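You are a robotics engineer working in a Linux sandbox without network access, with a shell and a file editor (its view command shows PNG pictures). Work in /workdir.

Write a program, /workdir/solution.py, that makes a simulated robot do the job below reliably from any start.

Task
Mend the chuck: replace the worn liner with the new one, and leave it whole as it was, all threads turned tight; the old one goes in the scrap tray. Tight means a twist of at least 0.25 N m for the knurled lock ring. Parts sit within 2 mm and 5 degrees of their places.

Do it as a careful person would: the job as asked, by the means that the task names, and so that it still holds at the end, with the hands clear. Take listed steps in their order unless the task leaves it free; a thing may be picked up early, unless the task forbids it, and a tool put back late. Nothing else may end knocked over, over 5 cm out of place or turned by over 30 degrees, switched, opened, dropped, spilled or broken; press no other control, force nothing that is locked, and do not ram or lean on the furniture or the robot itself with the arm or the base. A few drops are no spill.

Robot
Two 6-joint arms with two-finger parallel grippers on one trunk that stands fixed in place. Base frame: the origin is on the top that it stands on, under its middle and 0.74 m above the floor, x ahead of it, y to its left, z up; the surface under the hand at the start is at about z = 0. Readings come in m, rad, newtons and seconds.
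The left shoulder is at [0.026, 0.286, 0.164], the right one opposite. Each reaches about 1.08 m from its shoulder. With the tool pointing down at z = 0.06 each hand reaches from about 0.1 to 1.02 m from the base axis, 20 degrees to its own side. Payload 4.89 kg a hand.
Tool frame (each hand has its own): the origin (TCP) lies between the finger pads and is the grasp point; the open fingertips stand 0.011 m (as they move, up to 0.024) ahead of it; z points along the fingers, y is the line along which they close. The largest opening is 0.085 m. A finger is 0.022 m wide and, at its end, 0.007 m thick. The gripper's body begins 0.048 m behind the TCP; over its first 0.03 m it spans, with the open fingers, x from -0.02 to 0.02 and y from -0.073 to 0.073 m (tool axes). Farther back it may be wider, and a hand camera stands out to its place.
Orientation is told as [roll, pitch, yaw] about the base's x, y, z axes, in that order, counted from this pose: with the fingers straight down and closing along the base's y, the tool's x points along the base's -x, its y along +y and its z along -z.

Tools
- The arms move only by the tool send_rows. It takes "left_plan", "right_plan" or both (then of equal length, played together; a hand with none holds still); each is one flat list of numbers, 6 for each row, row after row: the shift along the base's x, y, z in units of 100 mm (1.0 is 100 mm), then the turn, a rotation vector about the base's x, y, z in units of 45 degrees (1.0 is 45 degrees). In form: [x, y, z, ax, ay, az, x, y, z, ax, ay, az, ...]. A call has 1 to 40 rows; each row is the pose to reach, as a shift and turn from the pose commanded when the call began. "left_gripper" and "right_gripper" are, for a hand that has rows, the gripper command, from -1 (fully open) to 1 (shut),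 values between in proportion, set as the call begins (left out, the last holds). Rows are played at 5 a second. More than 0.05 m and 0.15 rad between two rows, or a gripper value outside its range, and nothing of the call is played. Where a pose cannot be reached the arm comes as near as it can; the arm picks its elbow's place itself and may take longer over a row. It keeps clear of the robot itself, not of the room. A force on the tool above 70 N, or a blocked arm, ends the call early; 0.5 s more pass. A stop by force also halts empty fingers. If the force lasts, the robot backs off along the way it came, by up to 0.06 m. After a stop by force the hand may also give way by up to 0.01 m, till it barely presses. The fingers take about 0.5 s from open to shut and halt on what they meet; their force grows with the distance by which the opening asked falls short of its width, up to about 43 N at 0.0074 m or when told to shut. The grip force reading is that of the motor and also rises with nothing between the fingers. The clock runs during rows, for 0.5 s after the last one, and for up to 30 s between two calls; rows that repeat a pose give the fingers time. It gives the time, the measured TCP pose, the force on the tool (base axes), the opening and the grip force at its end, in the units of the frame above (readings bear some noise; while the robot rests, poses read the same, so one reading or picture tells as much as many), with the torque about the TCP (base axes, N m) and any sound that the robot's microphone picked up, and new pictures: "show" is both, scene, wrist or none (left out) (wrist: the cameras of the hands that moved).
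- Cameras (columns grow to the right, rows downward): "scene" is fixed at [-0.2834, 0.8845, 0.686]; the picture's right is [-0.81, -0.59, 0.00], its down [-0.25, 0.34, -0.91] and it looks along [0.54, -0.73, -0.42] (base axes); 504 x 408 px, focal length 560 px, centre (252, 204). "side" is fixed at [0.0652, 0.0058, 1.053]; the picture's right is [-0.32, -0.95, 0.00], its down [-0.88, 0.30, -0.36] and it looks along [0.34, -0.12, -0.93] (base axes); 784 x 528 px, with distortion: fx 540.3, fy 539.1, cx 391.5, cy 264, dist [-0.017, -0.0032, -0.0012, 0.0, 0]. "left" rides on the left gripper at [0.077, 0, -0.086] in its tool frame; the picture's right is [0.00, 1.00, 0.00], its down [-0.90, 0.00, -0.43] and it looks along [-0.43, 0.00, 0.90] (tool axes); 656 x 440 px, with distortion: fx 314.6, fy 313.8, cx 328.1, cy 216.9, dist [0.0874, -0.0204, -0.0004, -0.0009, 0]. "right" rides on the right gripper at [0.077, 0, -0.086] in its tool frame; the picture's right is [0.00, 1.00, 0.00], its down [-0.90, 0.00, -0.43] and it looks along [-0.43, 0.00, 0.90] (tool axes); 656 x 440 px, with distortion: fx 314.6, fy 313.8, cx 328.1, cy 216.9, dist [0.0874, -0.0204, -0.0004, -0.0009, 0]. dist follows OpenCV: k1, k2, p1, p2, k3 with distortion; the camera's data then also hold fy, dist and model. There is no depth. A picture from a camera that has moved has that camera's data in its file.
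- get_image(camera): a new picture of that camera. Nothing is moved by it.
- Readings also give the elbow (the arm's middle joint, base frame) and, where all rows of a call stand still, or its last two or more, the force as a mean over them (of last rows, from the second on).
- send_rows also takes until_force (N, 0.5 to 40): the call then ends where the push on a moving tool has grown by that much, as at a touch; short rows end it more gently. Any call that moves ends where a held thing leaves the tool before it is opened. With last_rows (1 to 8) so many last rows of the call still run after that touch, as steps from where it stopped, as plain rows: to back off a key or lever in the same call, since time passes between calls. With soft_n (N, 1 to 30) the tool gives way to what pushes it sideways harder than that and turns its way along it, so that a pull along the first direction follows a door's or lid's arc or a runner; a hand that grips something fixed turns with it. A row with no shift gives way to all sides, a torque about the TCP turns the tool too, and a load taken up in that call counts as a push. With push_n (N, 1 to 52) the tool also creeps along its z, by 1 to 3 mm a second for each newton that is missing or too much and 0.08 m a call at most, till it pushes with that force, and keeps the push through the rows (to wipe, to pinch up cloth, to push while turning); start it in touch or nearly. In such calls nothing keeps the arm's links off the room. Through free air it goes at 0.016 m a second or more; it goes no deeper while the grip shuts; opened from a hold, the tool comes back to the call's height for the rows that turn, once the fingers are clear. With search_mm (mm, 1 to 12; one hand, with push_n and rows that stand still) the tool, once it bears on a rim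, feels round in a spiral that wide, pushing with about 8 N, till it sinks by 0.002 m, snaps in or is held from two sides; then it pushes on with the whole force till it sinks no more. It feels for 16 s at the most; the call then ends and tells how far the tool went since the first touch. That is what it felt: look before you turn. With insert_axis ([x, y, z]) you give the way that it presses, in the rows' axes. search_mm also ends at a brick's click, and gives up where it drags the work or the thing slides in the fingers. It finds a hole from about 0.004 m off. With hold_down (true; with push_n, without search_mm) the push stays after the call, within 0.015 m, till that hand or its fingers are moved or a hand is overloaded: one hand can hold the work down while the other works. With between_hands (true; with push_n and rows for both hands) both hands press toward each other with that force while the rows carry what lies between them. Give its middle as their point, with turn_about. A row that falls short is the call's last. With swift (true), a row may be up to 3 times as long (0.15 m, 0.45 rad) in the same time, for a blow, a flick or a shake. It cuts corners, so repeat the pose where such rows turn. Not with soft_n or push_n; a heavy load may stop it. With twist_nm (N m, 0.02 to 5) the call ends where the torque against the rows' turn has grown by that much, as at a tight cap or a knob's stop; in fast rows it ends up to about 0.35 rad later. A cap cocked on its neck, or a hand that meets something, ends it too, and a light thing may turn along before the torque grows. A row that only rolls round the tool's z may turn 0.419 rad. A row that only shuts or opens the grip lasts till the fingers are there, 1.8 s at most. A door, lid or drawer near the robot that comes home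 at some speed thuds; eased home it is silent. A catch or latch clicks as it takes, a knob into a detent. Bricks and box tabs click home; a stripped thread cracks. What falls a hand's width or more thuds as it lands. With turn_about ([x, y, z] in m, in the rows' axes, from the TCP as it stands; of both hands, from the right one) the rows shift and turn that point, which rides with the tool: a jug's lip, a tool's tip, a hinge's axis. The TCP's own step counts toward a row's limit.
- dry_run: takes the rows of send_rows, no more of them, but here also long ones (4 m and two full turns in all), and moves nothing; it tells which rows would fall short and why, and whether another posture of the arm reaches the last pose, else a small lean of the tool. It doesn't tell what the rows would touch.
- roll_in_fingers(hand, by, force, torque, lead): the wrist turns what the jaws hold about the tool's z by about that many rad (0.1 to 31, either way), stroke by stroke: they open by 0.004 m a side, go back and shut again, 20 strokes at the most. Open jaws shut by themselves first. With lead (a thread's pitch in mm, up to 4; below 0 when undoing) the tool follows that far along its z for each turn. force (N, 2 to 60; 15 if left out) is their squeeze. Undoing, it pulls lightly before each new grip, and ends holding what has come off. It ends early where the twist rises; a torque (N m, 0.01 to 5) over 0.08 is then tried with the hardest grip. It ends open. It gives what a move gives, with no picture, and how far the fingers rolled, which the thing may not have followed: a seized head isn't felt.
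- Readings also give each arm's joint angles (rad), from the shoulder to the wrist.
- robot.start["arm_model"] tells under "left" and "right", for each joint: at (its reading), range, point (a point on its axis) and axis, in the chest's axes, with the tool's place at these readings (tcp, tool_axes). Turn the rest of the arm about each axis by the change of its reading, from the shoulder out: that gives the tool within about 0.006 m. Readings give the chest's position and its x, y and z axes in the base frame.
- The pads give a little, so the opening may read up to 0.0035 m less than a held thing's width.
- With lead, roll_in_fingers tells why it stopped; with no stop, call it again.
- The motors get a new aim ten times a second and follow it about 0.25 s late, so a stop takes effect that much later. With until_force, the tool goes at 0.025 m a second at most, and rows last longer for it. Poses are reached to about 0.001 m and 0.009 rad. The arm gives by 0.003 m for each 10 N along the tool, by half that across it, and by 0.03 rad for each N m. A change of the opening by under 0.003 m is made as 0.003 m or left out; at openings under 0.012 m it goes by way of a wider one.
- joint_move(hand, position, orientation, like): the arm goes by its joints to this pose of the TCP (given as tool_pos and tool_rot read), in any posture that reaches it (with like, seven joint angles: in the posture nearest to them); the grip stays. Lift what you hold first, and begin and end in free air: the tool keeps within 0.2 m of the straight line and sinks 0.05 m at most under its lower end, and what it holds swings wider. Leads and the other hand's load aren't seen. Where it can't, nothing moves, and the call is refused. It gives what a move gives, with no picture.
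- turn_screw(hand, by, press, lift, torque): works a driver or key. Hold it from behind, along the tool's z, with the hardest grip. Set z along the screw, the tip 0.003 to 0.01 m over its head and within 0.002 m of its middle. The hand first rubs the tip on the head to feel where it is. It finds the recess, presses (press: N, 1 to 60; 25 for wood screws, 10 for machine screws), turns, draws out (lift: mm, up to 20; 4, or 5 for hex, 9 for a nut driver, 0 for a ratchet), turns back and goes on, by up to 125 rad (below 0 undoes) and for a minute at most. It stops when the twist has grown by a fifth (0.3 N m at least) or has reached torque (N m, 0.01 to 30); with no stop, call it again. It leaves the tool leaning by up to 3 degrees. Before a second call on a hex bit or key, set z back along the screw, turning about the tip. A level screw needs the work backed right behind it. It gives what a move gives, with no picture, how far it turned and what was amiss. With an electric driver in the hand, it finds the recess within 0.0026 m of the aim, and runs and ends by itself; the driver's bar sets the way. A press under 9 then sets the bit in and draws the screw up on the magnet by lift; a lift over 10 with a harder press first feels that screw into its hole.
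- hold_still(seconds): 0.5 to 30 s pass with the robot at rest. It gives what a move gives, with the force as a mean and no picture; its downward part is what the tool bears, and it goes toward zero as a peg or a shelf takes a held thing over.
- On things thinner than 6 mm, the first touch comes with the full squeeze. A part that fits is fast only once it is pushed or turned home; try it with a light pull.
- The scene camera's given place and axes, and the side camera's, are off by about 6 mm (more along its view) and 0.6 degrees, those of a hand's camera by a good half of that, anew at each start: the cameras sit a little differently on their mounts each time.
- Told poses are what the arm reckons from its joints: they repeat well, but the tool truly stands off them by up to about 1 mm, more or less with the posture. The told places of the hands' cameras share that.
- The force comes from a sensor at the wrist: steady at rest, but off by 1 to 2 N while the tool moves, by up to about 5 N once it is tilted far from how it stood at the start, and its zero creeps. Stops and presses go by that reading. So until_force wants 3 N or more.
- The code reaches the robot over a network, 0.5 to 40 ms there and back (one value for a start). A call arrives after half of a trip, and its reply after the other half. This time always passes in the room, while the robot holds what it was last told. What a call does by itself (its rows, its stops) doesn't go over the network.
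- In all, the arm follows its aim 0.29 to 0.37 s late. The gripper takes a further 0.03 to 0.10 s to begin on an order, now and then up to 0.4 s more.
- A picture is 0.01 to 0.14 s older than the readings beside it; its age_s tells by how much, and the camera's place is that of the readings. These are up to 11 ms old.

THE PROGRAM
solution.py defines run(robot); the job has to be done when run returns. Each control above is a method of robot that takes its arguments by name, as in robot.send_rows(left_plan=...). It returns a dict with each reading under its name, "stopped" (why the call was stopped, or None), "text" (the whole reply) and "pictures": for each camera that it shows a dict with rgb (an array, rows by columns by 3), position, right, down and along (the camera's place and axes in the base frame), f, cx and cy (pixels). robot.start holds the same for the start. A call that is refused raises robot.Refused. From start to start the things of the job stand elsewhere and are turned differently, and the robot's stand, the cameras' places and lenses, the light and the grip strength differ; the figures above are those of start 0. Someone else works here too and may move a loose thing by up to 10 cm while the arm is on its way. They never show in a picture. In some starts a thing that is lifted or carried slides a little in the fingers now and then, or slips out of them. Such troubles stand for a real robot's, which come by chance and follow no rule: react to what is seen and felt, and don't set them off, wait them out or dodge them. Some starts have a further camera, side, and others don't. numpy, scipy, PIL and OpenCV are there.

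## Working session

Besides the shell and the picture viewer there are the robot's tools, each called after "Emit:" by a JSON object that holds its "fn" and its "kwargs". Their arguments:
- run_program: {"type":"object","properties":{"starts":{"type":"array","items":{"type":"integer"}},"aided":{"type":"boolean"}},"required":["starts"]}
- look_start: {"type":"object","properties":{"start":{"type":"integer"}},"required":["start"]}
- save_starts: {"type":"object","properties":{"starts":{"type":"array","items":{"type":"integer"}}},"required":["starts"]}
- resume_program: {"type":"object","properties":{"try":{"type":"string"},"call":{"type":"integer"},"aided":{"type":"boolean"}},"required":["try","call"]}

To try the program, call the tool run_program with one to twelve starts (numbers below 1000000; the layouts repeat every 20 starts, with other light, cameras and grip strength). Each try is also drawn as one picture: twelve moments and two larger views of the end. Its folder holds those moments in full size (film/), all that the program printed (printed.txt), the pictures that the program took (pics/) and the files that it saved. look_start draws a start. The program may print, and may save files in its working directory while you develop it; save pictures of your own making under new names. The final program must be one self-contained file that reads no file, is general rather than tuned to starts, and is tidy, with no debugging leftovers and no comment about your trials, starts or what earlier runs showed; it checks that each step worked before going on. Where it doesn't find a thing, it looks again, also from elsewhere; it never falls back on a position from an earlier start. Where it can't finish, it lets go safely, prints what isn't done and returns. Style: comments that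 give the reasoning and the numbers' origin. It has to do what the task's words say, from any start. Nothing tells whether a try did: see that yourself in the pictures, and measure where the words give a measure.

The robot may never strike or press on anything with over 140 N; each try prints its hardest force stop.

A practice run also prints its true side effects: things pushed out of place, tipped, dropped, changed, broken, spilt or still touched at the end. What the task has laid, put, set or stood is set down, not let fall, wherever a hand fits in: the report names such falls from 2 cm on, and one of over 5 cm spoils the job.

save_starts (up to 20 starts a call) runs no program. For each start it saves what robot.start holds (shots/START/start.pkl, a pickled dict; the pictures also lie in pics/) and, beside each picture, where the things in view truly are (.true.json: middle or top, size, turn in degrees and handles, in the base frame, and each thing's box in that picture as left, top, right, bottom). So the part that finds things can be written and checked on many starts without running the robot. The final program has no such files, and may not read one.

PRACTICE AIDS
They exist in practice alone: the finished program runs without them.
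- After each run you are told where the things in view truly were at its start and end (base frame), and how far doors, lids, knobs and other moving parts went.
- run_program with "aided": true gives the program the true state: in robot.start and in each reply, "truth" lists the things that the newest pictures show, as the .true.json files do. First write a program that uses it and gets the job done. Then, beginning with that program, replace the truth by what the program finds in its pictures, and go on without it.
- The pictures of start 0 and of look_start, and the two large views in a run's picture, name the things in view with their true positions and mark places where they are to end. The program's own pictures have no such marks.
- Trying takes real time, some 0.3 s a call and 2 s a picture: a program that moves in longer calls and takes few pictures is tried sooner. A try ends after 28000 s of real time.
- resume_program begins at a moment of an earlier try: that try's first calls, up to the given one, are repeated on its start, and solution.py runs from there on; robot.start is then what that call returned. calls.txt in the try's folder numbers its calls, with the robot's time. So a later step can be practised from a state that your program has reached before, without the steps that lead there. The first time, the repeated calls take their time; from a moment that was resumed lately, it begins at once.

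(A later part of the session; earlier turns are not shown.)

```bash
cd /workdir; ls; wc solution.py; cat solution.py
```

```text
__pycache__
an.py
cal.pkl
cal2.pkl
ck.py
ck2.py
crop.py
cstat.py
dr.py
e1.py
e10.py
e11.py
e12.py
e2.py
e3.py
e4.py
e5.py
e6.py
e7.py
e8.py
e9.py
ev.py
f1.py
f2.py
f3.py
f4.py
f5.py
f6.py
f7.py
fe.py
fit_collar.png
fit_new.png
fit_ring.png
fit_worn.png
g.png
g0.png
g1.png
g1.py
g2.png
g2.py
grid.py
ins.py
lg.sh
lib0.py
lib1.py
m_left.png
m_right.png
m_scene.png
m_side.png
mk.sh
mkx.sh
mont.py
o1.txt
o2.txt
op.py
pgrid.py
pics
rd.py
runs
sab.py
shots
sol.py
solution.py
src
src_bak
start0
summ.py
t1.py
t2.py
tk.py
tr.py
v0.py
 1306  8454 66168 solution.py
"""Mend the chuck: take off lock ring and collar, scrap the worn liner, fit the new one, screw the ring tight.

The leaflet beside the chuck gives the order: liner, collar, lock ring, all from above and none of them keyed.

Everything is found with the hand cameras, the only ones that come close enough for the millimetre of play that
the parts have. Each part has a colour of its own and a known shape, so its pose comes from fitting that shape's
outline to the colour's edges. Each camera's mounting error is first measured on the mounted lock ring.

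One loop moves every part: look where it lies; stop if it belongs there; else take it and set it down there.
That loop checks each step, and it also recovers a part that was moved, slid in the fingers, fell or turned over.

Units are m, rad and N unless said otherwise. "The data sheet" is the description of the robot.
"""
from dataclasses import dataclass
from itertools import product

import cv2
import numpy as np
from scipy.ndimage import binary_opening, distance_transform_edt, map_coordinates
from scipy.spatial import KDTree
from scipy.spatial.transform import Rotation

UP = np.array([0.0, 0.0, 1.0])


class Unfinished(Exception):
    """The job cannot go on; the text says why."""


# ---------------------------------------------------------------- the things

@dataclass(frozen=True)
class Part:
    """A turned part. Its profiles are (radius, height over its middle) in mm, top first."""
    name: str
    colour: str
    outside: tuple
    bore: tuple
    seat: float      # height of its middle once it is laid on the chuck
    depth: float     # how far ahead of the TCP its middle is held
    squeeze: float   # the opening asked for in order to hold it
    soft: bool = False

    @property
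    def radius(self):
        return max(r for r, _ in self.outside) / 1000

    @property
    def half(self):
        return self.outside[0][1] / 1000


# Shapes, sizes and seats are the things' own, measured on pictures of them. Each depth brings as much of the pads
# onto the part as it can with the fingertips still above the chuck. Each squeeze lies 5 to 7 mm under the part's
# width: that is most of the jaws' force on metal, while the rubber gives way at some 6 N and springs back.
LINER_OUTSIDE = ((18.5, 12), (19.7, 10.6), (19.7, -10.6), (18.5, -12))
LINER_BORE = ((15.5, 12), (14.3, 10), (14.3, -10), (15.5, -12))
RING = Part("lock ring", "blue", ((26.7, 15), (28.6, 12.3), (28.6, -12.3), (26.7, -15)),
            ((18.9, 15), (17.8, 12), (25, -15)), 0.081, 0.008, 0.050)
COLLAR = Part("collar", "yellow", ((23.1, 7.7), (24, 6.6), (24, -7.7)),
              ((16.2, 7.7), (15.4, 2.7), (21, -7.7)), 0.0787, 0.0155, 0.043)
WORN = Part("worn liner", "brown", LINER_OUTSIDE, LINER_BORE, 0.070, 0.022, 0.033, True)
NEW = Part("new liner", "red", LINER_OUTSIDE, LINER_BORE, 0.070, 0.022, 0.033, True)
PITCH = 2.0          # mm a turn: the lock ring's thread
RING_TIGHT = 0.075   # height of the ring's middle when screwed down, three turns under its seat
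BODY_TOP = 0.071     # height of the chuck's body, on which the parts are stacked,
BODY_BORE = 0.021    # and the radius of its bore
TRAY = np.array([0.120, 0.100, 0.035])      # length, width and height
TRAY_FLOOR = 0.004
LEAFLET = np.array([0.135, 0.420, 0.265])   # how far its stand slopes back, its width and its height


@dataclass
class Pose:
    """Where a part is: its middle, its own axes as columns, and how well that matches the pictures."""
    centre: np.ndarray
    axes: np.ndarray
    match: float = 0.0

    @property
    def axis(self):
        return self.axes[:, 2]

    @property
    def tilt(self):
        return float(np.arccos(np.clip(self.axis[2], -1, 1)))


def turn(vector):
    return Rotation.from_rotvec(vector).as_matrix()


def unit(vector):
    return vector / (np.linalg.norm(vector, axis=-1, keepdims=True) + 1e-12)


# ---------------------------------------------------------------- seeing

class Shot:
    """A hand camera's picture, freed of distortion and sorted into colours."""

    def __init__(self, picture, mount):
        self.f, self.middle = picture["f"], np.array([picture["cx"], picture["cy"]])
        lens = np.array([[self.f, 0, self.middle[0]], [0, picture.get("fy", self.f), self.middle[1]], [0, 0, 1]])
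        ideal = lens.copy()
        ideal[1, 1] = self.f
        self.rgb = cv2.undistort(picture["rgb"], lens, np.array(picture.get("dist", [0.0] * 5)), None, ideal)
        u, _, v = np.linalg.svd(np.column_stack([picture["right"], picture["down"], picture["along"]]))
        self.told = np.array(picture["position"], float), u @ v
        self.remount(mount)

        # Colours are the logarithms of red and of blue over green, which shading hardly changes. They are counted
        # from the green mat's, which takes out the camera's cast and exposure. Each threshold lies between
        # the colours of the two materials that it has to tell apart.
        log = np.log(cv2.GaussianBlur(self.rgb.astype(np.float32), (0, 0), 0.8) + 6)
        red, blue, light = log[..., 0] - log[..., 1], log[..., 2] - log[..., 1], log[..., 1]
        mat = (red < -0.15) & (blue < 0.05) & (blue > -0.35) & (blue - red < 0.4) & (light > 3.7)
        if mat.any():
            red, blue, light = (c - np.median(c[mat]) for c in (red, blue, light))
        # Glare washes the anodised ring and the brass out, so the brighter a pixel, the less colour it needs.
        bluish = np.interp(self.rgb[..., 2], (210, 255), (0.56, 0.15))
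        yellow = (blue < -np.interp(self.rgb[..., 0], (200, 255), (0.32, 0.12))) & (red < 0.75)
        # Where it is burnt out altogether, brass is a small white patch that borders on yellow.
        burnt = self.rgb > np.maximum(0.95 * np.percentile(self.rgb, 99.9, axis=(0, 1)), 212)
        count, patches = cv2.connectedComponents((burnt[..., 0] & burnt[..., 1]).astype(np.uint8))
        beside = np.bincount(patches[cv2.dilate(yellow.astype(np.uint8), None, iterations=3) > 0], minlength=count)
        brass = (beside > 15) & (np.bincount(patches.ravel()) < 8000) & (np.arange(count) > 0)
        self.masks = {
            "mat": (abs(red) < 0.12) & (abs(blue) < 0.11),
            "blue": (blue - red > bluish) & (blue > 0.6 * bluish) | (self.rgb[..., 2] > 248) & (self.rgb[..., 0] < 230),
            "yellow": yellow | brass[patches],
            "red": (red > 0.75) & (blue > -0.45),
            "brown": (red > 0.36) & (red < 0.62) & (blue > -0.22) & (blue < 0.04),
            "white": (abs(red - 0.28) < 0.14) & (abs(blue - 0.1) < 0.14) & (light > -0.3),
        }

    def remount(self, mount):
        """Correct the told place by a shift and a turn in the camera's own axes."""
        position, axes = self.told
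        self.position, self.axes = position + axes @ mount[:3], axes @ turn(mount[3:])

    def pixels(self, points):
        seen = (points - self.position) @ self.axes
        return self.middle + self.f * seen[..., :2] / np.maximum(seen[..., 2:], 1e-3)

    def ray(self, pixels):
        flat = (pixels - self.middle) / self.f
        return unit(np.concatenate([flat, np.ones_like(flat[..., :1])], -1) @ self.axes.T)

    def at_height(self, pixels, height):
        ray = self.ray(pixels)
        return self.position + ray * (height - self.position[2]) / np.minimum(ray[..., 2:], -1e-3)

    def shows(self, colour, points):
        column, row = np.moveaxis(self.pixels(points), -1, 0)
        return map_coordinates(self.masks[colour].astype(np.uint8), [row, column], order=0) > 0

    def cleaned(self, colour):
        square = np.ones((3, 3), np.uint8)
        mask = cv2.morphologyEx(self.masks[colour].astype(np.uint8), cv2.MORPH_OPEN, square)
        return cv2.morphologyEx(mask, cv2.MORPH_CLOSE, square)

    def blobs(self, colour, without=()):
        """The convex outlines of the patches of one colour, leaving out bodies given as points."""
        mask = self.cleaned(colour)
        for body in without:
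            ahead = body[(body - self.position) @ self.axes[:, 2] > 0.02]
            if len(ahead) > 2:
                cv2.fillConvexPoly(mask, np.round(hull(self.pixels(ahead))).astype(np.int32), 0)
        found = cv2.findContours(mask, cv2.RETR_EXTERNAL, cv2.CHAIN_APPROX_NONE)[0]
        return [hull(outline.astype(float)) for outline in found if len(outline) > 30]

    def edges(self, colour, around=None, radius=0.0):
        """Points on the borders of a colour, to a fraction of a pixel, and the borders' outward normals."""
        mask = self.cleaned(colour)
        found = cv2.findContours(mask, cv2.RETR_LIST, cv2.CHAIN_APPROX_NONE)[0]
        points = np.vstack([np.zeros((0, 2), int)] + [c[::2, 0] for c in found if len(c) > 15])
        if around is not None:
            points = points[self.ray(points) @ unit(around - self.position) > np.cos(np.arctan2(
                radius, np.linalg.norm(around - self.position)))]
        down, right = np.gradient(cv2.GaussianBlur(mask.astype(np.float32), (0, 0), 2.0))
        normals = -unit(np.column_stack([slope[points[:, 1], points[:, 0]] for slope in (right, down)]))
        # A mask's border lies wherever its threshold falls; the true edge is the steepest change near it.
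        along = np.arange(-3, 4.01, 0.25)
        column, row = np.moveaxis(points[:, None] + along[:, None] * normals[:, None], -1, 0)
        profile = np.stack([map_coordinates(self.rgb[..., c].astype(np.float32), [row, column], order=1,
                                            mode="nearest") for c in range(3)], -1)
        along = along[2:-2]
        change = np.linalg.norm(profile[:, 4:] - profile[:, :-4], axis=-1) * np.exp(-((along - 0.5) / 3) ** 2)
        peak = np.maximum(change - 0.6 * change.max(1, keepdims=True), 0)
        peak = peak * (abs(along - along[change.argmax(1)][:, None]) < 1.3) + 1e-9
        return points + (peak @ along / peak.sum(1))[:, None] * normals, normals


ANGLES = np.linspace(0, 2 * np.pi, 48, endpoint=False)
CIRCLE = np.column_stack([np.cos(ANGLES), np.sin(ANGLES), 0 * ANGLES])
NO_MATCH = 50.0   # pixels: the misfit given to an edge that no line of the model can stand for


def circles(profile, pose):
    """One ring of points for each (radius, height) of a profile."""
    return pose.centre + np.array([CIRCLE * r + UP * z for r, z in profile]) @ pose.axes.T / 1000


def hull(pixels):
    pixels = pixels.reshape(-1, 2)
    return pixels[cv2.convexHull(pixels.astype(np.float32), returnPoints=False)[:, 0]]


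def beyond(polygons, edges, sign=1):
    """How far each edge point lies outside the overlap of convex polygons.

    With sign -1 the overlap is a hole in the colour. An edge that faces the wrong way does not match.
    """
    points, facing = edges
    normals, offsets = [], []
    for corners in polygons:
        normal = unit(np.roll(corners, -1, 0) - corners) @ [[0, -1], [1, 0]]
        normal *= np.sign(np.sum(normal * (corners - corners.mean(0))))
        normals.append(normal)
        offsets.append(np.sum(normal * corners, 1))
    normals = np.vstack(normals)
    distance = points @ normals.T - np.concatenate(offsets)
    agrees = sign * np.sum(normals[distance.argmax(1)] * facing, 1) > 0.6
    return np.where(agrees, distance.max(1), NO_MATCH)


def misfit(shot, part, pose, edges):
    """Each edge point's distance in pixels from the nearest line along which the part's colour may end.

    These are its silhouette and the gap seen through its bore, and also the two rims of the face
    toward the camera, since walls in shadow lose their colour.
    """
    outside, bore = shot.pixels(circles(part.outside, pose)), shot.pixels(circles(part.bore, pose))
    face = 0 if pose.axis @ (shot.position - pose.centre) > 0 else -1
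    lines = np.array([beyond([hull(outside)], edges), beyond([outside[face]], edges),
                      beyond(bore, edges, -1), beyond([bore[face]], edges, -1)])
    return lines[abs(lines).argmin(0), np.arange(lines.shape[1])]


def solve(residuals, spread, scales=(8, 4, 2, 1)):
    """Robust Gauss-Newton from zero, with a Gaussian prior of the given spread on each unknown.

    The scale beyond which a residual counts as a stray edge shrinks from round to round.
    """
    spread = np.array(spread, float)
    x, eye = np.zeros(len(spread)), np.eye(len(spread))
    for scale in np.repeat(scales, 3):
        r = residuals(x * spread)
        slopes = np.column_stack([(residuals((x + 1e-4 * step) * spread) - r) / 1e-4 for step in eye])
        # Neighbouring edge points share their errors, so each counts as a reading good to 2 pixels.
        # A huge slope is a point that jumps from one line of the model to another; it is left out.
        weight = (abs(slopes).max(1) < 1000) / (1 + (r / scale) ** 2) ** 1.5 / 2.0 ** 2
        x -= np.linalg.solve(slopes.T @ (slopes * weight[:, None]) + eye, slopes.T @ (weight * r) + x)
    return x * spread


def covered(shot, part, pose):
    """The share of the part's expected picture that has its colour."""
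    model = np.zeros(shot.rgb.shape[:2], np.uint8)
    cv2.fillConvexPoly(model, np.round(hull(shot.pixels(circles(part.outside, pose)))).astype(np.int32), 1)
    face = 0 if pose.axis @ (shot.position - pose.centre) > 0 else -1
    cv2.fillConvexPoly(model, np.round(shot.pixels(circles(part.bore, pose)[face])).astype(np.int32), 0)
    return shot.masks[part.colour][model > 0].sum() / max(model.sum(), 1)


def fit(shots, part, guesses, shift, tip, rim=None):
    """The pose that best explains the shots, starting from each guess in turn.

    shift (three values) and tip (two) say how far off a guess may be, along and about its own axes.
    Where the part vanishes behind the given rim, its colour ends at an edge that is not its own.
    """
    reach = 1.2 * np.hypot(part.radius, part.half) + max(shift)
    edges = []
    for shot in shots:
        found = shot.edges(part.colour, guesses[0].centre, reach)
        own = slice(None) if rim is None else abs(beyond([shot.pixels(rim)], found)) > 3
        edges.append((found[0][own], found[1][own]))
    if min(len(points) for points, _ in edges) < 20:
        return Pose(guesses[0].centre, guesses[0].axes)
    poses = []
    for guess in guesses:
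        def moved(x):
            return Pose(guess.centre + guess.axes @ x[:3], turn(guess.axes[:, :2] @ x[3:]) @ guess.axes)

        def residuals(x):
            return np.concatenate([misfit(s, part, moved(x), e) for s, e in zip(shots, edges)])
< truncated lines 362-1077 >
...ACH)) and self.still_there(part, pose)
                and hands.move(pinch, until_force=TOUCH + 1)):
            hands.grip(2 * part.half - 0.004)
            self.held, self.hold, self.lean = part, (pose.centre - pinch[:3]) @ hand_axes(pinch), np.pi / 2
            hands.move(*self.route(raised(goal, HOVER)), step=0.025)
            if hands.holding:
                hands.move(raised(hands.pose, goal[2] - 0.005 - hands.pose[2]), until_force=TOUCH)
            self.held, self.room.parts[part] = None, Pose(pose.centre + (hands.pose - pinch)[:3] * [1, 1, 0], pose.axes)
            hands.grip(opening)
        hands.move(backed(hands.pose, APPROACH))
        return True

    def lift(self, part, pose):
        """Raise the part just gripped, without pulling hard. True if it came along."""
        hands = self.hands
        if not hands.holding:
            return False
        start = hands.pose
        self.held, self.lean = part, lean_of(pose.axis, start)
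        self.hold = (pose.centre - start[:3]) @ hand_axes(start) * [1, 0, 1]
        del self.room.parts[part]
        for _ in range(3):
            free = hands.move(raised(start, HOVER), until_force=10)   # many times any part's weight
            if not self.check_hold() or free:
                return self.held is not None
        self.held, self.room.parts[part] = None, pose
        return False

    def check_hold(self, play=(0.005, 0.001, 0.008)):
        """Measure how the part sits in the fingers. If it has left them, note where to look for it.

        The jaws centre it along their closing line; play says how far it may have gone along each hand axis.
        """
        hands, part = self.hands, self.held
        tcp, axes = hands.pose[:3], hand_axes(hands.pose)
        centre = tcp + axes @ self.hold
        if not hands.holding:
            centre[2] = part.seat if self.room.on_chuck(centre) else part.half
            self.held, self.room.parts[part] = None, Pose(centre, np.eye(3))
            self.fallen.add(part)
            hands.grip(wide_for(part))
            hands.move(raised(hands.pose, HOVER))
            return False
        squash = [1, min(1, hands.opening / 0.04) if part.soft else 1, 1]
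        guesses = [Pose(centre - UP * slide, axes @ turn([0, self.lean + tip, 0]) * squash)
                   for slide, tip in ((0, 0), (0.008, 0), (0.016, 0), (-0.008, 0), (0.001, 0.3), (0.001, -0.3))]
        shot = hands.shot()
        pose = fit([shot], part, guesses, play, (0.02, 0.15), self.room.rim(part))
        if pose.match > 0.35:
            self.hold, self.lean = (pose.centre - tcp) @ axes, lean_of(pose.axis, hands.pose)
        self.notice(shot)
        return True

    # ---- setting it down

    def resting(self, foot, pitch, yaw):
        """The tool pose at which the held part stands on that point, or a fingertip touches first."""
        part = self.held
        pose = aimed(foot + UP * standing(part, pitch + self.lean), 0, pitch, yaw)
        pose[:3] -= hand_axes(pose) @ self.hold
        floor = BODY_TOP if self.room.on_chuck(foot) and part is not RING else foot[2]
        pose[2] = max(pose[2], lowest_tcp(floor, self.hands.opening, pitch))
        return pose

    def lay(self, aim, slack):
        """Carry the held part to the point that aim() gives, and set it down within slack of upright."""
        hands, part, foot = self.hands, self.held, aim()
        at_chuck, lean = self.room.on_chuck(foot), self.lean
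        best = righting(part, lean)[0]
        pitches = [best + off for off in np.arange(-5, 6) * 0.3
                   if abs(off) <= slack and LEAN_MIN <= best + off < LEAN_MAX + 0.01]
        # A steeply pitched hand that is also turned far round brings the wrist up against the robot's own body.
        options = [(0.2 * abs(yaw) + 3 * abs(pitch - best), self.resting(foot, pitch, yaw))
                   for yaw in YAWS for pitch in pitches if pitch < 0.5 or abs(yaw) < 1.7]
        pose = self.choose(options, wide_for(part), part, at_chuck, lambda p: raised(p, HOVER))
        if pose is None:
            return False

        def as_planned():
            """Whether the part is still held as it was, and its goal is still where it was."""
            return self.check_hold() and abs(self.lean - lean) < 0.12 and np.linalg.norm(aim() - foot) < 0.006

        arrived = hands.move(*self.route(raised(pose, HOVER))[:-1], step=0.025)
        if not (as_planned() and arrived):
            return False
        hands.move(raised(self.resting(foot, *pose[4:]), HOVER), until_force=TOUCH)
        for nudge in NUDGES if at_chuck else NUDGES[:1]:
            if not (self.held and as_planned()):
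                break
            if self.lower(foot + nudge, *pose[4:]):
                self.release()
                return True
            hands.move(raised(hands.pose, HOVER), step=0.01)
        return False

    def lower(self, foot, pitch, yaw):
        """Feel the held part down onto that point. True if it was stopped at the right height."""
        hands, lean, pose = self.hands, self.lean, self.resting(foot, pitch, yaw)
        hands.settle(raised(pose, HOVER))
        hands.move(raised(pose, -0.005), until_force=TOUCH)
        # A touch tips a part but does not shift it across the pads, so the fit is held to that.
        if not self.check_hold(play=(0.0005, 0.0005, 0.002)):
            return False
        if self.held is NEW and self.room.on_chuck(foot) and abs(self.lean - lean) > 0.1:
            # One side has caught on the bore's rim and the other has dipped in: the bore lies that way.
            pose[:3] += 0.0015 * np.sign(self.lean - lean) * hand_axes(pose)[:, 0]
            hands.move(raised(pose, hands.pose[2] - pose[2]))
            hands.move(raised(pose, -0.005), until_force=TOUCH)
        # The part may have slid in the fingers just before or just after it met the ground.
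        # One that is caught on a rim stands about twice this much too high, or more.
        return min(abs(hands.pose[2] - p[2]) for p in (pose, self.resting(foot, pitch, yaw))) < 0.004

    def release(self):
        hands, pose = self.hands, self.hands.pose
        axes = hand_axes(pose)
        self.room.parts[self.held] = Pose(pose[:3] + axes @ self.hold, axes @ turn([0, self.lean, 0]))
        hands.grip(wide_for(self.held))
        self.fallen.discard(self.held)
        self.held = None
        hands.move(raised(pose, APPROACH), step=0.015)

    def deliver(self, goal):
        """Set the held part down at its goal or, if it is not held well enough for that, on the bench."""
        room, part = self.room, self.held
        for _ in range(3):
            if self.held and goal == ON_CHUCK and abs(self.lean) < 0.15:
                self.lay(lambda: room.seat(part) - UP * part.half, 0)
            elif self.held and goal == IN_TRAY:
                self.lay(lambda: room.tray.centre + UP * TRAY_FLOOR, np.pi)
        for slack, place in product((0.3, 0.3, np.pi), room.free_spots(part)):
            if self.held:
                self.lay(lambda: place, slack)
        if self.held:
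            raise Unfinished(f"I find no place to set the {part.name} down")

    def lies_right(self, part, pose, goal):
        """Whether a part at that pose is at its goal. The bounds are a few times what a fit may be off."""
        room = self.room
        above = pose.centre[2] - standing(part, pose.tilt)
        if goal == IN_TRAY:
            return room.in_tray(pose.centre) and above < TRAY_FLOOR + 0.01
        if goal == ASIDE:
            return pose.tilt < 0.1 and above < 0.004
        # What is seen best is its top face. That may lie under the seat, as the ring goes down its thread.
        off = pose.centre + (pose.axis - UP) * part.half - room.seat(part)
        return pose.tilt < 0.15 and np.linalg.norm(off[:2]) < 0.0025 and -0.011 < off[2] < 0.0025

    def bring(self, part, goal):
        """Take the part to its goal, until a look shows that it lies there as it should."""
        for attempt in range(ATTEMPTS):
            self.whim = np.interp(attempt, (2, 7), (0, 1))
            pose = self.locate(part)
            # A part that has fallen into its place is still taken up and set down properly, if it can be.
            fell_there = part in self.fallen and goal != ASIDE and attempt < ATTEMPTS // 2
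            if self.lies_right(part, pose, goal) and not fell_there:
                self.whim = 0.0
                return
            if part is RING and self.room.on_chuck(pose.centre) and pose.centre[2] < RING.seat + 0.002:
                self.unscrew(pose)
            else:
                self.pick(part, pose)
            if self.held:
                self.deliver(goal)
        raise Unfinished(f"I cannot get the {part.name} to lie {goal}")

    # ---- the thread

    def straddle(self, ring):
        """Set the open jaws round the ring, on the chuck's axis."""
        hands, pose = self.hands, aimed(self.room.chuck, ring.centre[2] + RING.depth)
        hands.grip(wide_for(RING))
        return self.travel(raised(pose, APPROACH)) and hands.move(pose, until_force=TOUCH + 1)

    def roll(self, angle, torque):
        """Turn the ring stroke by stroke, clockwise for an angle above zero. Gives why that ended."""
        hands = self.hands
        hands.settle(aimed(self.room.chuck, hands.pose[2], 0, hands.pose[5]))
        hands.reply = self.robot.roll_in_fingers(hand=hands.side, by=angle, force=40, torque=torque,
                                                 lead=np.sign(angle) * PITCH)
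        return hands.reply["stopped"] or ""

    def unscrew(self, ring):
        """Take the ring off the chuck, undoing as much of the thread as it is on."""
        hands = self.hands
        if self.straddle(ring):
            if ring.centre[2] > RING.seat - 0.002:   # it may merely lie on the thread
                hands.grip(RING.squeeze)
            for _ in range(5):
                if hands.holding:
                    if self.lift(RING, Pose(self.room.chuck + UP * (hands.pose[2] - RING.depth), np.eye(3))):
                        return
                    if not hands.holding:
                        break
                self.roll(-THREAD, 1.0)
        hands.grip(wide_for(RING))
        hands.move(raised(hands.pose, APPROACH))

    def tighten(self):
        """Screw the ring down. True once it has taken the twist and is seen to sit as low as it did before."""
        hands = self.hands
        for _ in range(3):
            stopped = (self.straddle(self.room.parts[RING])
                       and any("twist" in self.roll(THREAD, TWIST) for _ in range(4)))
            hands.grip(wide_for(RING))
            hands.move(raised(hands.pose, APPROACH))
            ring = self.locate(RING)
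            if not self.lies_right(RING, ring, ON_CHUCK):
                break
            if stopped and ring.centre[2] < RING_TIGHT + 0.0015:
                return True
        return False

    def regrip(self, wound):
        """Open round the mounted ring, and wind the wrist so far from the middle of its range."""
        hands = self.hands
        hands.grip(wide_for(RING))
        hands.settle(aimed(self.room.chuck, RING_TIGHT + RING.depth, 0, hands.unwound + wound))

    def run_down(self):
        """Back the ring off and run it down in one stroke under a push. True if it stops where it stood before.

        A ring that is turned with no push can bind short of its seat, and then feels just as tight.
        One that will not back off at all is as tight as the fingers can make it.
        """
        hands = self.hands
        self.regrip(-SWING)
        hands.grip(FIRM)
        # Slowly, since pads that slip fast over the knurl of a tight ring jolt the arm.
        jolted = bool(hands.screw(np.linspace(0, BACK_OFF, 25)[1:], 0, until_force=25))
        stuck = jolted or abs(hands.read("torque")[2]) > 0.15   # a loose ring takes less than half of that
        self.regrip(SWING)
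        hands.grip(FIRM)
        start = hands.pose[5]
        stopped = hands.screw(np.r_[0, 0, np.linspace(0, -2 * SWING, 37)], PRESS, twist_nm=0.4)
        # The data sheet has such a stop come up to 0.35 rad late, and the pads slip by about as much.
        gain = start - hands.pose[5] - BACK_OFF
        return "torque" in stopped and gain < 0.7 and (gain > -0.4 or stuck)

    def stack_is_whole(self):
        """Whether the collar's top and the new liner's inner wall show through the ring's bore.

        The camera looks in aslant, so it sees only the far part of each.
        """
        self.go_over_chuck()
        shot, chuck = self.hands.shot(), self.room.chuck
        return (shot.shows(COLLAR.colour, chuck + CIRCLE * 0.017 + UP * (COLLAR.seat + COLLAR.half)).mean() > 0.15
                and shot.shows(NEW.colour, chuck + CIRCLE * 0.014 + UP * NEW.seat).mean() > 0.15)

    # ---- all of it

    def take_apart(self):
        self.bring(RING, ASIDE)
        self.bring(COLLAR, ASIDE)

    def scrap(self):
        self.locate_tray()
        self.bring(WORN, IN_TRAY)

    def put_together(self):
        for attempt in range(3):
            if attempt:
                self.take_apart()
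            for part in (NEW, COLLAR, RING):
                self.bring(part, ON_CHUCK)
            if self.stack_is_whole() and self.tighten():
                return
        raise Unfinished("the parts do not go together")

    def make_fast(self):
        """Get the ring right onto its seat, pull it up hard, and see that it takes the twist without going on."""
        if self.straddle(self.room.parts[RING]):
            self.run_down()
            for _ in range(4):
                if self.run_down():
                    break
            self.regrip(0)
            self.roll(3, LAST_TWIST)
        if not self.tighten():
            raise Unfinished("the lock ring does not take the twist")

    def finish(self):
        """Set down whatever is still held, and take the hand out of the way."""
        hands = self.hands
        if self.held:
            hands.move(raised(hands.pose, -hands.pose[2]), until_force=TOUCH)
            self.release()
        elif hands.holding:
            hands.grip(wide_for(RING))
        self.go_home()


def run(robot):
    job = Job(robot)
    steps = [("find the chuck", job.survey), ("take it apart", job.take_apart), ("scrap the worn liner", job.scrap),
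             ("put it together with the new liner", job.put_together), ("tighten the lock ring", job.make_fast),
             ("see that the worn liner is still in the scrap tray", job.scrap)]
    try:
        while steps:
            steps[0][1]()
            del steps[0]
        print("Done: the new liner is in, the lock ring is tight and the worn liner lies in the scrap tray.")
    except Exception as reason:   # whatever it was, the hand still has to let go safely
        print(f"Stopped: {reason}. Not done: {'; '.join(name for name, _ in steps)}.")
    job.finish()
```

Emit:
{"fn": "run_program", "kwargs": {"starts": [72,73,74,75,76,77,78,79,80,81,82,83]}}

```text
start 72: the program ran to its end; ended at 345 s after 321 calls; force stops 0; side effects: none; picture: runs/077_start72/film.png
truly, at the start (base frame, m): new liner middle [0.369, 0.276, 0.012], turned -147.0 degrees; brass collar middle [0.36, 0.1, 0.079], turned -90.0 degrees; knurled lock ring middle [0.36, 0.1, 0.075], turned -90.0 degrees; worn liner middle [0.36, 0.1, 0.07], turned -90.0 degrees; scrap tray top [0.309, -0.119, 0.004], turned -94.0 degrees; leaflet middle [0.599, 0.105, 0.133], turned -97.0 degrees; lotion bottle middle [0.67, -0.37, 0.072], turned -110.0 degrees; scrap tray middle [0.309, -0.119, 0.018], turned -94.0 degrees; lotion bottle middle [0.71, -0.445, 0.072], turned -96.0 degrees
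truly, at the end (base frame, m): new liner middle [0.369, 0.276, 0.012], turned -147.0 degrees; brass collar middle [0.36, 0.1, 0.079], turned -90.0 degrees; knurled lock ring middle [0.221, 0.046, 0.015], turned 73.0 degrees; worn liner middle [0.36, 0.1, 0.07], turned -90.0 degrees; scrap tray top [0.309, -0.119, 0.004], turned -94.0 degrees; scrap tray middle [0.309, -0.119, 0.018], turned -94.0 degrees; leaflet middle [0.599, 0.105, 0.133], turned -97.0 degrees; lotion bottle middle [0.64, -0.5, 0.072], turned -82.0 degrees; lotion bottle middle [0.67, -0.37, 0.072], turned -110.0 degrees
Stopped: I cannot find the lock ring. Not done: take it apart; scrap the worn liner; put it together with the new liner; tighten the lock ring; see that the worn liner is still in the scrap tray.

start 73: the program ran to its end; ended at 673 s after 351 calls; force stops 0; side effects: none; picture: runs/077_start73/film.png
truly, at the start (base frame, m): new liner middle [0.048, 0.179, 0.012], turned -163.0 degrees; brass collar middle [0.31, 0.1, 0.079], turned -90.0 degrees; knurled lock ring middle [0.31, 0.1, 0.075], turned -90.0 degrees; worn liner middle [0.31, 0.1, 0.07], turned -90.0 degrees; scrap tray top [0.182, -0.054, 0.004], turned -76.0 degrees; leaflet middle [0.624, 0.043, 0.133], turned -97.0 degrees; lotion bottle middle [0.62, -0.37, 0.072], turned -110.0 degrees
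truly, at the end (base frame, m): new liner middle [0.31, 0.1, 0.069], turned -166.0 degrees; brass collar middle [0.31, 0.1, 0.078], turned -92.0 degrees; knurled lock ring middle [0.31, 0.1, 0.074], turned 60.0 degrees; worn liner middle [0.18, -0.053, 0.016], turned -90.0 degrees; scrap tray top [0.181, -0.054, 0.004], turned -76.0 degrees; lotion bottle middle [0.59, -0.5, 0.072], turned -82.0 degrees; lotion bottle middle [0.62, -0.37, 0.072], turned -110.0 degrees; lotion bottle middle [0.66, -0.445, 0.072], turned -96.0 degrees
Done: the new liner is in, the lock ring is tight and the worn liner lies in the scrap tray.

start 74: the program ran to its end; ended at 653 s after 320 calls; force stops 0; side effects: none; picture: runs/077_start74/film.png
truly, at the start (base frame, m): new liner middle [0.203, 0.2, 0.012], turned -35.0 degrees; brass collar middle [0.36, 0.1, 0.079], turned -90.0 degrees; knurled lock ring middle [0.36, 0.1, 0.075], turned -90.0 degrees; worn liner middle [0.36, 0.1, 0.07], turned -90.0 degrees; scrap tray top [0.295, -0.091, 0.004], turned -102.0 degrees; leaflet middle [0.57, 0.023, 0.133], turned -86.0 degrees; lotion bottle middle [0.67, -0.37, 0.072], turned -110.0 degrees; scrap tray middle [0.295, -0.091, 0.018], turned -102.0 degrees; lotion bottle middle [0.71, -0.445, 0.072], turned -96.0 degrees
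truly, at the end (base frame, m): new liner middle [0.36, 0.1, 0.069], turned -34.0 degrees; brass collar middle [0.36, 0.1, 0.078], turned -90.0 degrees; knurled lock ring middle [0.36, 0.1, 0.074], turned 31.0 degrees; worn liner middle [0.294, -0.091, 0.016], turned -90.0 degrees; scrap tray top [0.295, -0.091, 0.004], turned -102.0 degrees; lotion bottle middle [0.64, -0.5, 0.072], turned -82.0 degrees; lotion bottle middle [0.67, -0.37, 0.072], turned -110.0 degrees
Done: the new liner is in, the lock ring is tight and the worn liner lies in the scrap tray.

start 75: the program ran to its end; ended at 663 s after 337 calls; force stops 0; side effects: none; picture: runs/077_start75/film.png
truly, at the start (base frame, m): new liner middle [0.23, 0.191, 0.012], turned -163.0 degrees; brass collar middle [0.36, 0.05, 0.079], turned -90.0 degrees; knurled lock ring middle [0.36, 0.05, 0.075], turned -90.0 degrees; worn liner middle [0.36, 0.05, 0.07], turned -90.0 degrees; scrap tray top [0.271, -0.094, 0.004], turned -114.0 degrees; leaflet middle [0.598, 0.119, 0.133], turned -95.0 degrees; lotion bottle middle [0.67, -0.42, 0.072], turned -110.0 degrees; scrap tray middle [0.271, -0.094, 0.018], turned -114.0 degrees; lotion bottle middle [0.71, -0.495, 0.072], turned -96.0 degrees
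truly, at the end (base frame, m): new liner middle [0.36, 0.05, 0.07], turned -166.0 degrees; brass collar middle [0.36, 0.05, 0.078], turned -91.0 degrees; knurled lock ring middle [0.36, 0.05, 0.074], turned 85.0 degrees; worn liner middle [0.271, -0.093, 0.016], turned -90.0 degrees; scrap tray top [0.271, -0.094, 0.004], turned -114.0 degrees; lotion bottle middle [0.64, -0.55, 0.072], turned -82.0 degrees; lotion bottle middle [0.67, -0.42, 0.072], turned -110.0 degrees
Done: the new liner is in, the lock ring is tight and the worn liner lies in the scrap tray.

start 76: the program ran to its end; ended at 721 s after 345 calls; force stops 0; side effects: none; picture: runs/077_start76/film.png
truly, at the start (base frame, m): new liner middle [0.491, 0.022, 0.012], turned 40.0 degrees; brass collar middle [0.36, 0.1, 0.079], turned -90.0 degrees; knurled lock ring middle [0.36, 0.1, 0.075], turned -90.0 degrees; worn liner middle [0.36, 0.1, 0.07], turned -90.0 degrees; scrap tray top [0.441, -0.145, 0.004], turned -57.0 degrees; leaflet middle [0.68, 0.015, 0.133], turned -103.0 degrees; scrap tray middle [0.441, -0.145, 0.018], turned -57.0 degrees; lotion bottle middle [0.67, -0.37, 0.072], turned -110.0 degrees; lotion bottle middle [0.71, -0.445, 0.072], turned -96.0 degrees
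truly, at the end (base frame, m): new liner middle [0.36, 0.099, 0.069], turned 39.0 degrees; brass collar middle [0.36, 0.099, 0.078], turned -89.0 degrees; knurled lock ring middle [0.36, 0.1, 0.074], turned 78.0 degrees; worn liner middle [0.44, -0.146, 0.016], turned -90.0 degrees; scrap tray top [0.441, -0.145, 0.004], turned -57.0 degrees; lotion bottle middle [0.64, -0.5, 0.072], turned -82.0 degrees; lotion bottle middle [0.67, -0.37, 0.072], turned -110.0 degrees
Done: the new liner is in, the lock ring is tight and the worn liner lies in the scrap tray.

start 77: the program ran to its end; ended at 731 s after 335 calls; force stops 0; side effects: none; picture: runs/077_start77/film.png
truly, at the start (base frame, m): new liner middle [0.209, 0.187, 0.012], turned 82.0 degrees; brass collar middle [0.26, 0.05, 0.079], turned -90.0 degrees; knurled lock ring middle [0.26, 0.05, 0.075], turned -90.0 degrees; worn liner middle [0.26, 0.05, 0.07], turned -90.0 degrees; scrap tray top [0.236, -0.209, 0.004], turned -74.0 degrees; leaflet middle [0.493, 0.068, 0.133], turned -87.0 degrees; lotion bottle middle [0.57, -0.42, 0.072], turned -110.0 degrees; lotion bottle middle [0.61, -0.495, 0.072], turned -96.0 degrees; scrap tray middle [0.236, -0.209, 0.018], turned -74.0 degrees; lotion bottle middle [0.54, -0.55, 0.072], turned -82.0 degrees
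truly, at the end (base frame, m): new liner middle [0.26, 0.05, 0.069], turned 80.0 degrees; brass collar middle [0.26, 0.05, 0.078], turned -91.0 degrees; knurled lock ring middle [0.26, 0.05, 0.074], turned 83.0 degrees; worn liner middle [0.234, -0.209, 0.016], turned -90.0 degrees; scrap tray top [0.236, -0.209, 0.004], turned -74.0 degrees; lotion bottle middle [0.54, -0.55, 0.072], turned -82.0 degrees; lotion bottle middle [0.57, -0.42, 0.072], turned -110.0 degrees; lotion bottle middle [0.61, -0.495, 0.072], turned -96.0 degrees
Done: the new liner is in, the lock ring is tight and the worn liner lies in the scrap tray.

start 78: the program ran to its end; ended at 722 s after 334 calls; force stops 0; side effects: none; picture: runs/077_start78/film.png
truly, at the start (base frame, m): new liner middle [0.345, -0.093, 0.012], turned 160.0 degrees; brass collar middle [0.31, 0.05, 0.079], turned -90.0 degrees; knurled lock ring middle [0.31, 0.05, 0.075], turned -90.0 degrees; worn liner middle [0.31, 0.05, 0.07], turned -90.0 degrees; scrap tray top [0.194, -0.13, 0.004], turned -98.0 degrees; leaflet middle [0.587, 0.054, 0.133], turned -80.0 degrees; lotion bottle middle [0.62, -0.42, 0.072], turned -110.0 degrees; lotion bottle middle [0.66, -0.495, 0.072], turned -96.0 degrees; lotion bottle middle [0.59, -0.55, 0.072], turned -82.0 degrees
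truly, at the end (base frame, m): new liner middle [0.31, 0.05, 0.069], turned 160.0 degrees; brass collar middle [0.31, 0.05, 0.078], turned -90.0 degrees; knurled lock ring middle [0.31, 0.05, 0.074], turned 81.0 degrees; worn liner middle [0.193, -0.129, 0.016], turned -90.0 degrees; scrap tray top [0.194, -0.13, 0.004], turned -98.0 degrees; lotion bottle middle [0.59, -0.55, 0.072], turned -82.0 degrees; lotion bottle middle [0.62, -0.42, 0.072], turned -110.0 degrees; lotion bottle middle [0.66, -0.495, 0.072], turned -96.0 degrees
Done: the new liner is in, the lock ring is tight and the worn liner lies in the scrap tray.

start 79: the program ran to its end; ended at 736 s after 343 calls; force stops 0; side effects: none; picture: runs/077_start79/film.png
truly, at the start (base frame, m): new liner middle [0.011, 0.151, 0.012], turned -178.0 degrees; brass collar middle [0.21, 0.0, 0.079], turned -90.0 degrees; knurled lock ring middle [0.21, 0.0, 0.075], turned -90.0 degrees; worn liner middle [0.21, 0.0, 0.07], turned -90.0 degrees; scrap tray top [0.177, -0.216, 0.004], turned -101.0 degrees; leaflet middle [0.405, -0.026, 0.133], turned -84.0 degrees; lotion bottle middle [0.52, -0.47, 0.072], turned -110.0 degrees; lotion bottle middle [0.56, -0.545, 0.072], turned -96.0 degrees
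truly, at the end (base frame, m): new liner middle [0.21, 0.0, 0.069], turned -178.0 degrees; brass collar middle [0.21, 0.0, 0.078], turned -139.0 degrees; knurled lock ring middle [0.21, 0.0, 0.075], turned 64.0 degrees; worn liner middle [0.176, -0.216, 0.016], turned -90.0 degrees; scrap tray top [0.177, -0.216, 0.004], turned -101.0 degrees; lotion bottle middle [0.52, -0.47, 0.072], turned -110.0 degrees; lotion bottle middle [0.49, -0.6, 0.072], turned -82.0 degrees; lotion bottle middle [0.56, -0.545, 0.072], turned -96.0 degrees
Done: the new liner is in, the lock ring is tight and the worn liner lies in the scrap tray.

start 80: the program ran to its end; ended at 652 s after 315 calls; force stops 0; side effects: none; picture: runs/077_start80/film.png
truly, at the start (base frame, m): new liner middle [0.352, 0.097, 0.012], turned -57.0 degrees; brass collar middle [0.36, -0.05, 0.079], turned -90.0 degrees; knurled lock ring middle [0.36, -0.05, 0.075], turned -90.0 degrees; worn liner middle [0.36, -0.05, 0.07], turned -90.0 degrees; scrap tray top [0.263, -0.264, 0.004], turned -73.0 degrees; leaflet middle [0.586, 0.064, 0.133], turned -90.0 degrees; lotion bottle middle [0.67, -0.52, 0.072], turned -110.0 degrees; lotion bottle middle [0.71, -0.595, 0.072], turned -96.0 degrees; lotion bottle middle [0.64, -0.65, 0.072], turned -82.0 degrees; scrap tray middle [0.263, -0.264, 0.018], turned -73.0 degrees
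truly, at the end (base frame, m): new liner middle [0.36, -0.05, 0.069], turned -56.0 degrees; brass collar middle [0.36, -0.05, 0.078], turned -89.0 degrees; knurled lock ring middle [0.36, -0.05, 0.074], turned 80.0 degrees; worn liner middle [0.262, -0.264, 0.016], turned -90.0 degrees; scrap tray top [0.263, -0.264, 0.004], turned -73.0 degrees; lotion bottle middle [0.67, -0.52, 0.072], turned -110.0 degrees; lotion bottle middle [0.64, -0.65, 0.072], turned -82.0 degrees
Done: the new liner is in, the lock ring is tight and the worn liner lies in the scrap tray.

start 81: the program ran to its end; ended at 686 s after 331 calls; force stops 0; side effects: none; picture: runs/077_start81/film.png
truly, at the start (base frame, m): new liner middle [0.188, 0.116, 0.012], turned -166.0 degrees; brass collar middle [0.36, 0.1, 0.079], turned -90.0 degrees; knurled lock ring middle [0.36, 0.1, 0.075], turned -90.0 degrees; worn liner middle [0.36, 0.1, 0.07], turned -90.0 degrees; scrap tray top [0.233, -0.003, 0.004], turned -80.0 degrees; lotion bottle middle [0.67, -0.37, 0.072], turned -110.0 degrees; leaflet middle [0.602, 0.156, 0.133], turned -109.0 degrees; lotion bottle middle [0.71, -0.445, 0.072], turned -96.0 degrees; scrap tray middle [0.233, -0.003, 0.018], turned -80.0 degrees; lotion bottle middle [0.64, -0.5, 0.072], turned -82.0 degrees
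truly, at the end (base frame, m): new liner middle [0.36, 0.1, 0.07], turned -166.0 degrees; brass collar middle [0.36, 0.1, 0.078], turned -90.0 degrees; knurled lock ring middle [0.36, 0.1, 0.074], turned 82.0 degrees; worn liner middle [0.232, -0.003, 0.016], turned -90.0 degrees; scrap tray top [0.233, -0.003, 0.004], turned -80.0 degrees; lotion bottle middle [0.64, -0.5, 0.072], turned -82.0 degrees; lotion bottle middle [0.67, -0.37, 0.072], turned -110.0 degrees
Done: the new liner is in, the lock ring is tight and the worn liner lies in the scrap tray.

start 82: the program ran to its end; ended at 710 s after 349 calls; force stops 0; side effects: none; picture: runs/077_start82/film.png
truly, at the start (base frame, m): new liner middle [0.242, 0.117, 0.012], turned -34.0 degrees; brass collar middle [0.31, -0.05, 0.079], turned -90.0 degrees; knurled lock ring middle [0.31, -0.05, 0.075], turned -90.0 degrees; worn liner middle [0.31, -0.05, 0.07], turned -90.0 degrees; scrap tray top [0.294, -0.226, 0.004], turned -61.0 degrees; lotion bottle middle [0.62, -0.52, 0.072], turned -110.0 degrees; leaflet middle [0.593, -0.104, 0.133], turned -105.0 degrees; lotion bottle middle [0.66, -0.595, 0.072], turned -96.0 degrees; lotion bottle middle [0.59, -0.65, 0.072], turned -82.0 degrees; scrap tray middle [0.294, -0.226, 0.018], turned -61.0 degrees
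truly, at the end (base frame, m): new liner middle [0.31, -0.05, 0.069], turned -34.0 degrees; brass collar middle [0.31, -0.05, 0.078], turned -90.0 degrees; knurled lock ring middle [0.31, -0.05, 0.074], turned 94.0 degrees; worn liner middle [0.294, -0.223, 0.016], turned -90.0 degrees; scrap tray top [0.294, -0.226, 0.004], turned -61.0 degrees; lotion bottle middle [0.62, -0.52, 0.072], turned -110.0 degrees; lotion bottle middle [0.59, -0.65, 0.072], turned -82.0 degrees; lotion bottle middle [0.66, -0.595, 0.072], turned -96.0 degrees
Done: the new liner is in, the lock ring is tight and the worn liner lies in the scrap tray.

start 83: the program ran to its end; ended at 673 s after 329 calls; force stops 0; side effects: none; picture: runs/077_start83/film.png
truly, at the start (base frame, m): new liner middle [0.461, 0.1, 0.012], turned -45.0 degrees; brass collar middle [0.36, 0.1, 0.079], turned -90.0 degrees; knurled lock ring middle [0.36, 0.1, 0.075], turned -90.0 degrees; worn liner middle [0.36, 0.1, 0.07], turned -90.0 degrees; scrap tray top [0.342, -0.07, 0.004], turned -115.0 degrees; leaflet middle [0.635, 0.134, 0.133], turned -88.0 degrees; scrap tray middle [0.342, -0.07, 0.018], turned -115.0 degrees; lotion bottle middle [0.67, -0.37, 0.072], turned -110.0 degrees
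truly, at the end (base frame, m): new liner middle [0.36, 0.1, 0.069], turned -46.0 degrees; brass collar middle [0.36, 0.1, 0.078], turned -126.0 degrees; knurled lock ring middle [0.36, 0.1, 0.074], turned 90.0 degrees; worn liner middle [0.341, -0.066, 0.016], turned -91.0 degrees; scrap tray top [0.342, -0.07, 0.004], turned -115.0 degrees; lotion bottle middle [0.64, -0.5, 0.072], turned -82.0 degrees; lotion bottle middle [0.67, -0.37, 0.072], turned -110.0 degrees
Done: the new liner is in, the lock ring is tight and the worn liner lies in the scrap tray.
```

```bash
cd /workdir; ls runs/077_start72; ls runs/077_start72/pics | wc -l; cat runs/077_start72/printed.txt; cut -c1-200 runs/077_start72/calls.txt | head -120
```

```text
calls.txt
film
film.png
pics
printed.txt
solution.py
100
Stopped: I cannot find the lock ring. Not done: take it apart; scrap the worn liner; put it together with the new liner; tighten the lock ring; see that the worn liner is still in the scrap tray.
1 1.1 s send_rows
2 3.4 s send_rows
3 4.6 s send_rows
4 8.1 s send_rows
5 10.9 s send_rows
6 11.0 s get_image
7 13.8 s send_rows
8 13.9 s get_image
9 16.6 s send_rows
10 16.6 s get_image
11 20.5 s send_rows
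12 20.5 s get_image
13 24.4 s send_rows
14 24.4 s get_image
15 31.5 s send_rows
16 31.5 s get_image
17 37.1 s send_rows
18 37.1 s get_image
19 39.5 s send_rows
20 44.9 s send_rows
21 47.8 s send_rows
22 47.8 s get_image
23 50.7 s send_rows
24 50.7 s get_image
25 53.5 s send_rows
26 53.5 s get_image
27 56.4 s send_rows
28 56.4 s get_image
29 60.3 s send_rows
30 60.3 s get_image
31 67.4 s send_rows
32 67.5 s get_image
33 73.0 s send_rows
34 73.0 s get_image
35 73.9 s dry_run
36 75.9 s send_rows
37 75.9 s get_image
38 76.0 s dry_run
39 77.9 s send_rows
40 77.9 s get_image
41 80.4 s send_rows
42 82.5 s send_rows
43 85.1 s send_rows
44 86.2 s send_rows
45 154.5 s roll_in_fingers
46 155.6 s send_rows
47 156.6 s send_rows
48 157.7 s send_rows
49 189.9 s roll_in_fingers
50 192.0 s send_rows
51 192.0 s get_image
52 192.5 s dry_run
53 197.4 s send_rows
54 197.4 s get_image
55 197.9 s dry_run
56 202.4 s send_rows
57 204.3 s send_rows
58 205.3 s send_rows
59 205.4 s dry_run
60 207.1 s send_rows
61 207.1 s get_image
62 207.2 s dry_run
63 209.1 s send_rows
64 209.1 s get_image
65 212.7 s send_rows
66 216.1 s send_rows
67 216.1 s get_image
68 219.7 s send_rows
69 219.8 s dry_run
70 219.8 s dry_run
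71 223.1 s send_rows
72 223.1 s get_image
73 223.2 s dry_run
74 225.1 s send_rows
75 225.1 s get_image
76 227.2 s send_rows
77 227.6 s dry_run
78 227.6 s dry_run
79 227.6 s dry_run
80 227.7 s dry_run
81 227.7 s dry_run
82 227.7 s dry_run
83 227.7 s dry_run
84 227.8 s dry_run
85 227.8 s dry_run
86 227.8 s dry_run
87 227.9 s dry_run
88 227.9 s dry_run
89 227.9 s dry_run
90 227.9 s dry_run
91 228.0 s dry_run
92 228.0 s dry_run
93 228.0 s dry_run
94 228.1 s dry_run
95 228.1 s dry_run
96 228.1 s dry_run
97 228.1 s dry_run
98 228.2 s dry_run
99 228.2 s dry_run
100 228.2 s dry_run
101 228.3 s dry_run
102 228.3 s dry_run
103 228.3 s dry_run
104 228.3 s dry_run
105 228.4 s dry_run
106 228.4 s dry_run
107 228.4 s dry_run
108 228.5 s dry_run
109 228.5 s dry_run
110 228.5 s dry_run
111 228.6 s dry_run
112 228.6 s dry_run
113 228.6 s dry_run
114 228.6 s dry_run
115 228.7 s dry_run
116 228.7 s dry_run
117 228.7 s dry_run
118 228.8 s dry_run
119 228.8 s dry_run
120 228.8 s dry_run
```

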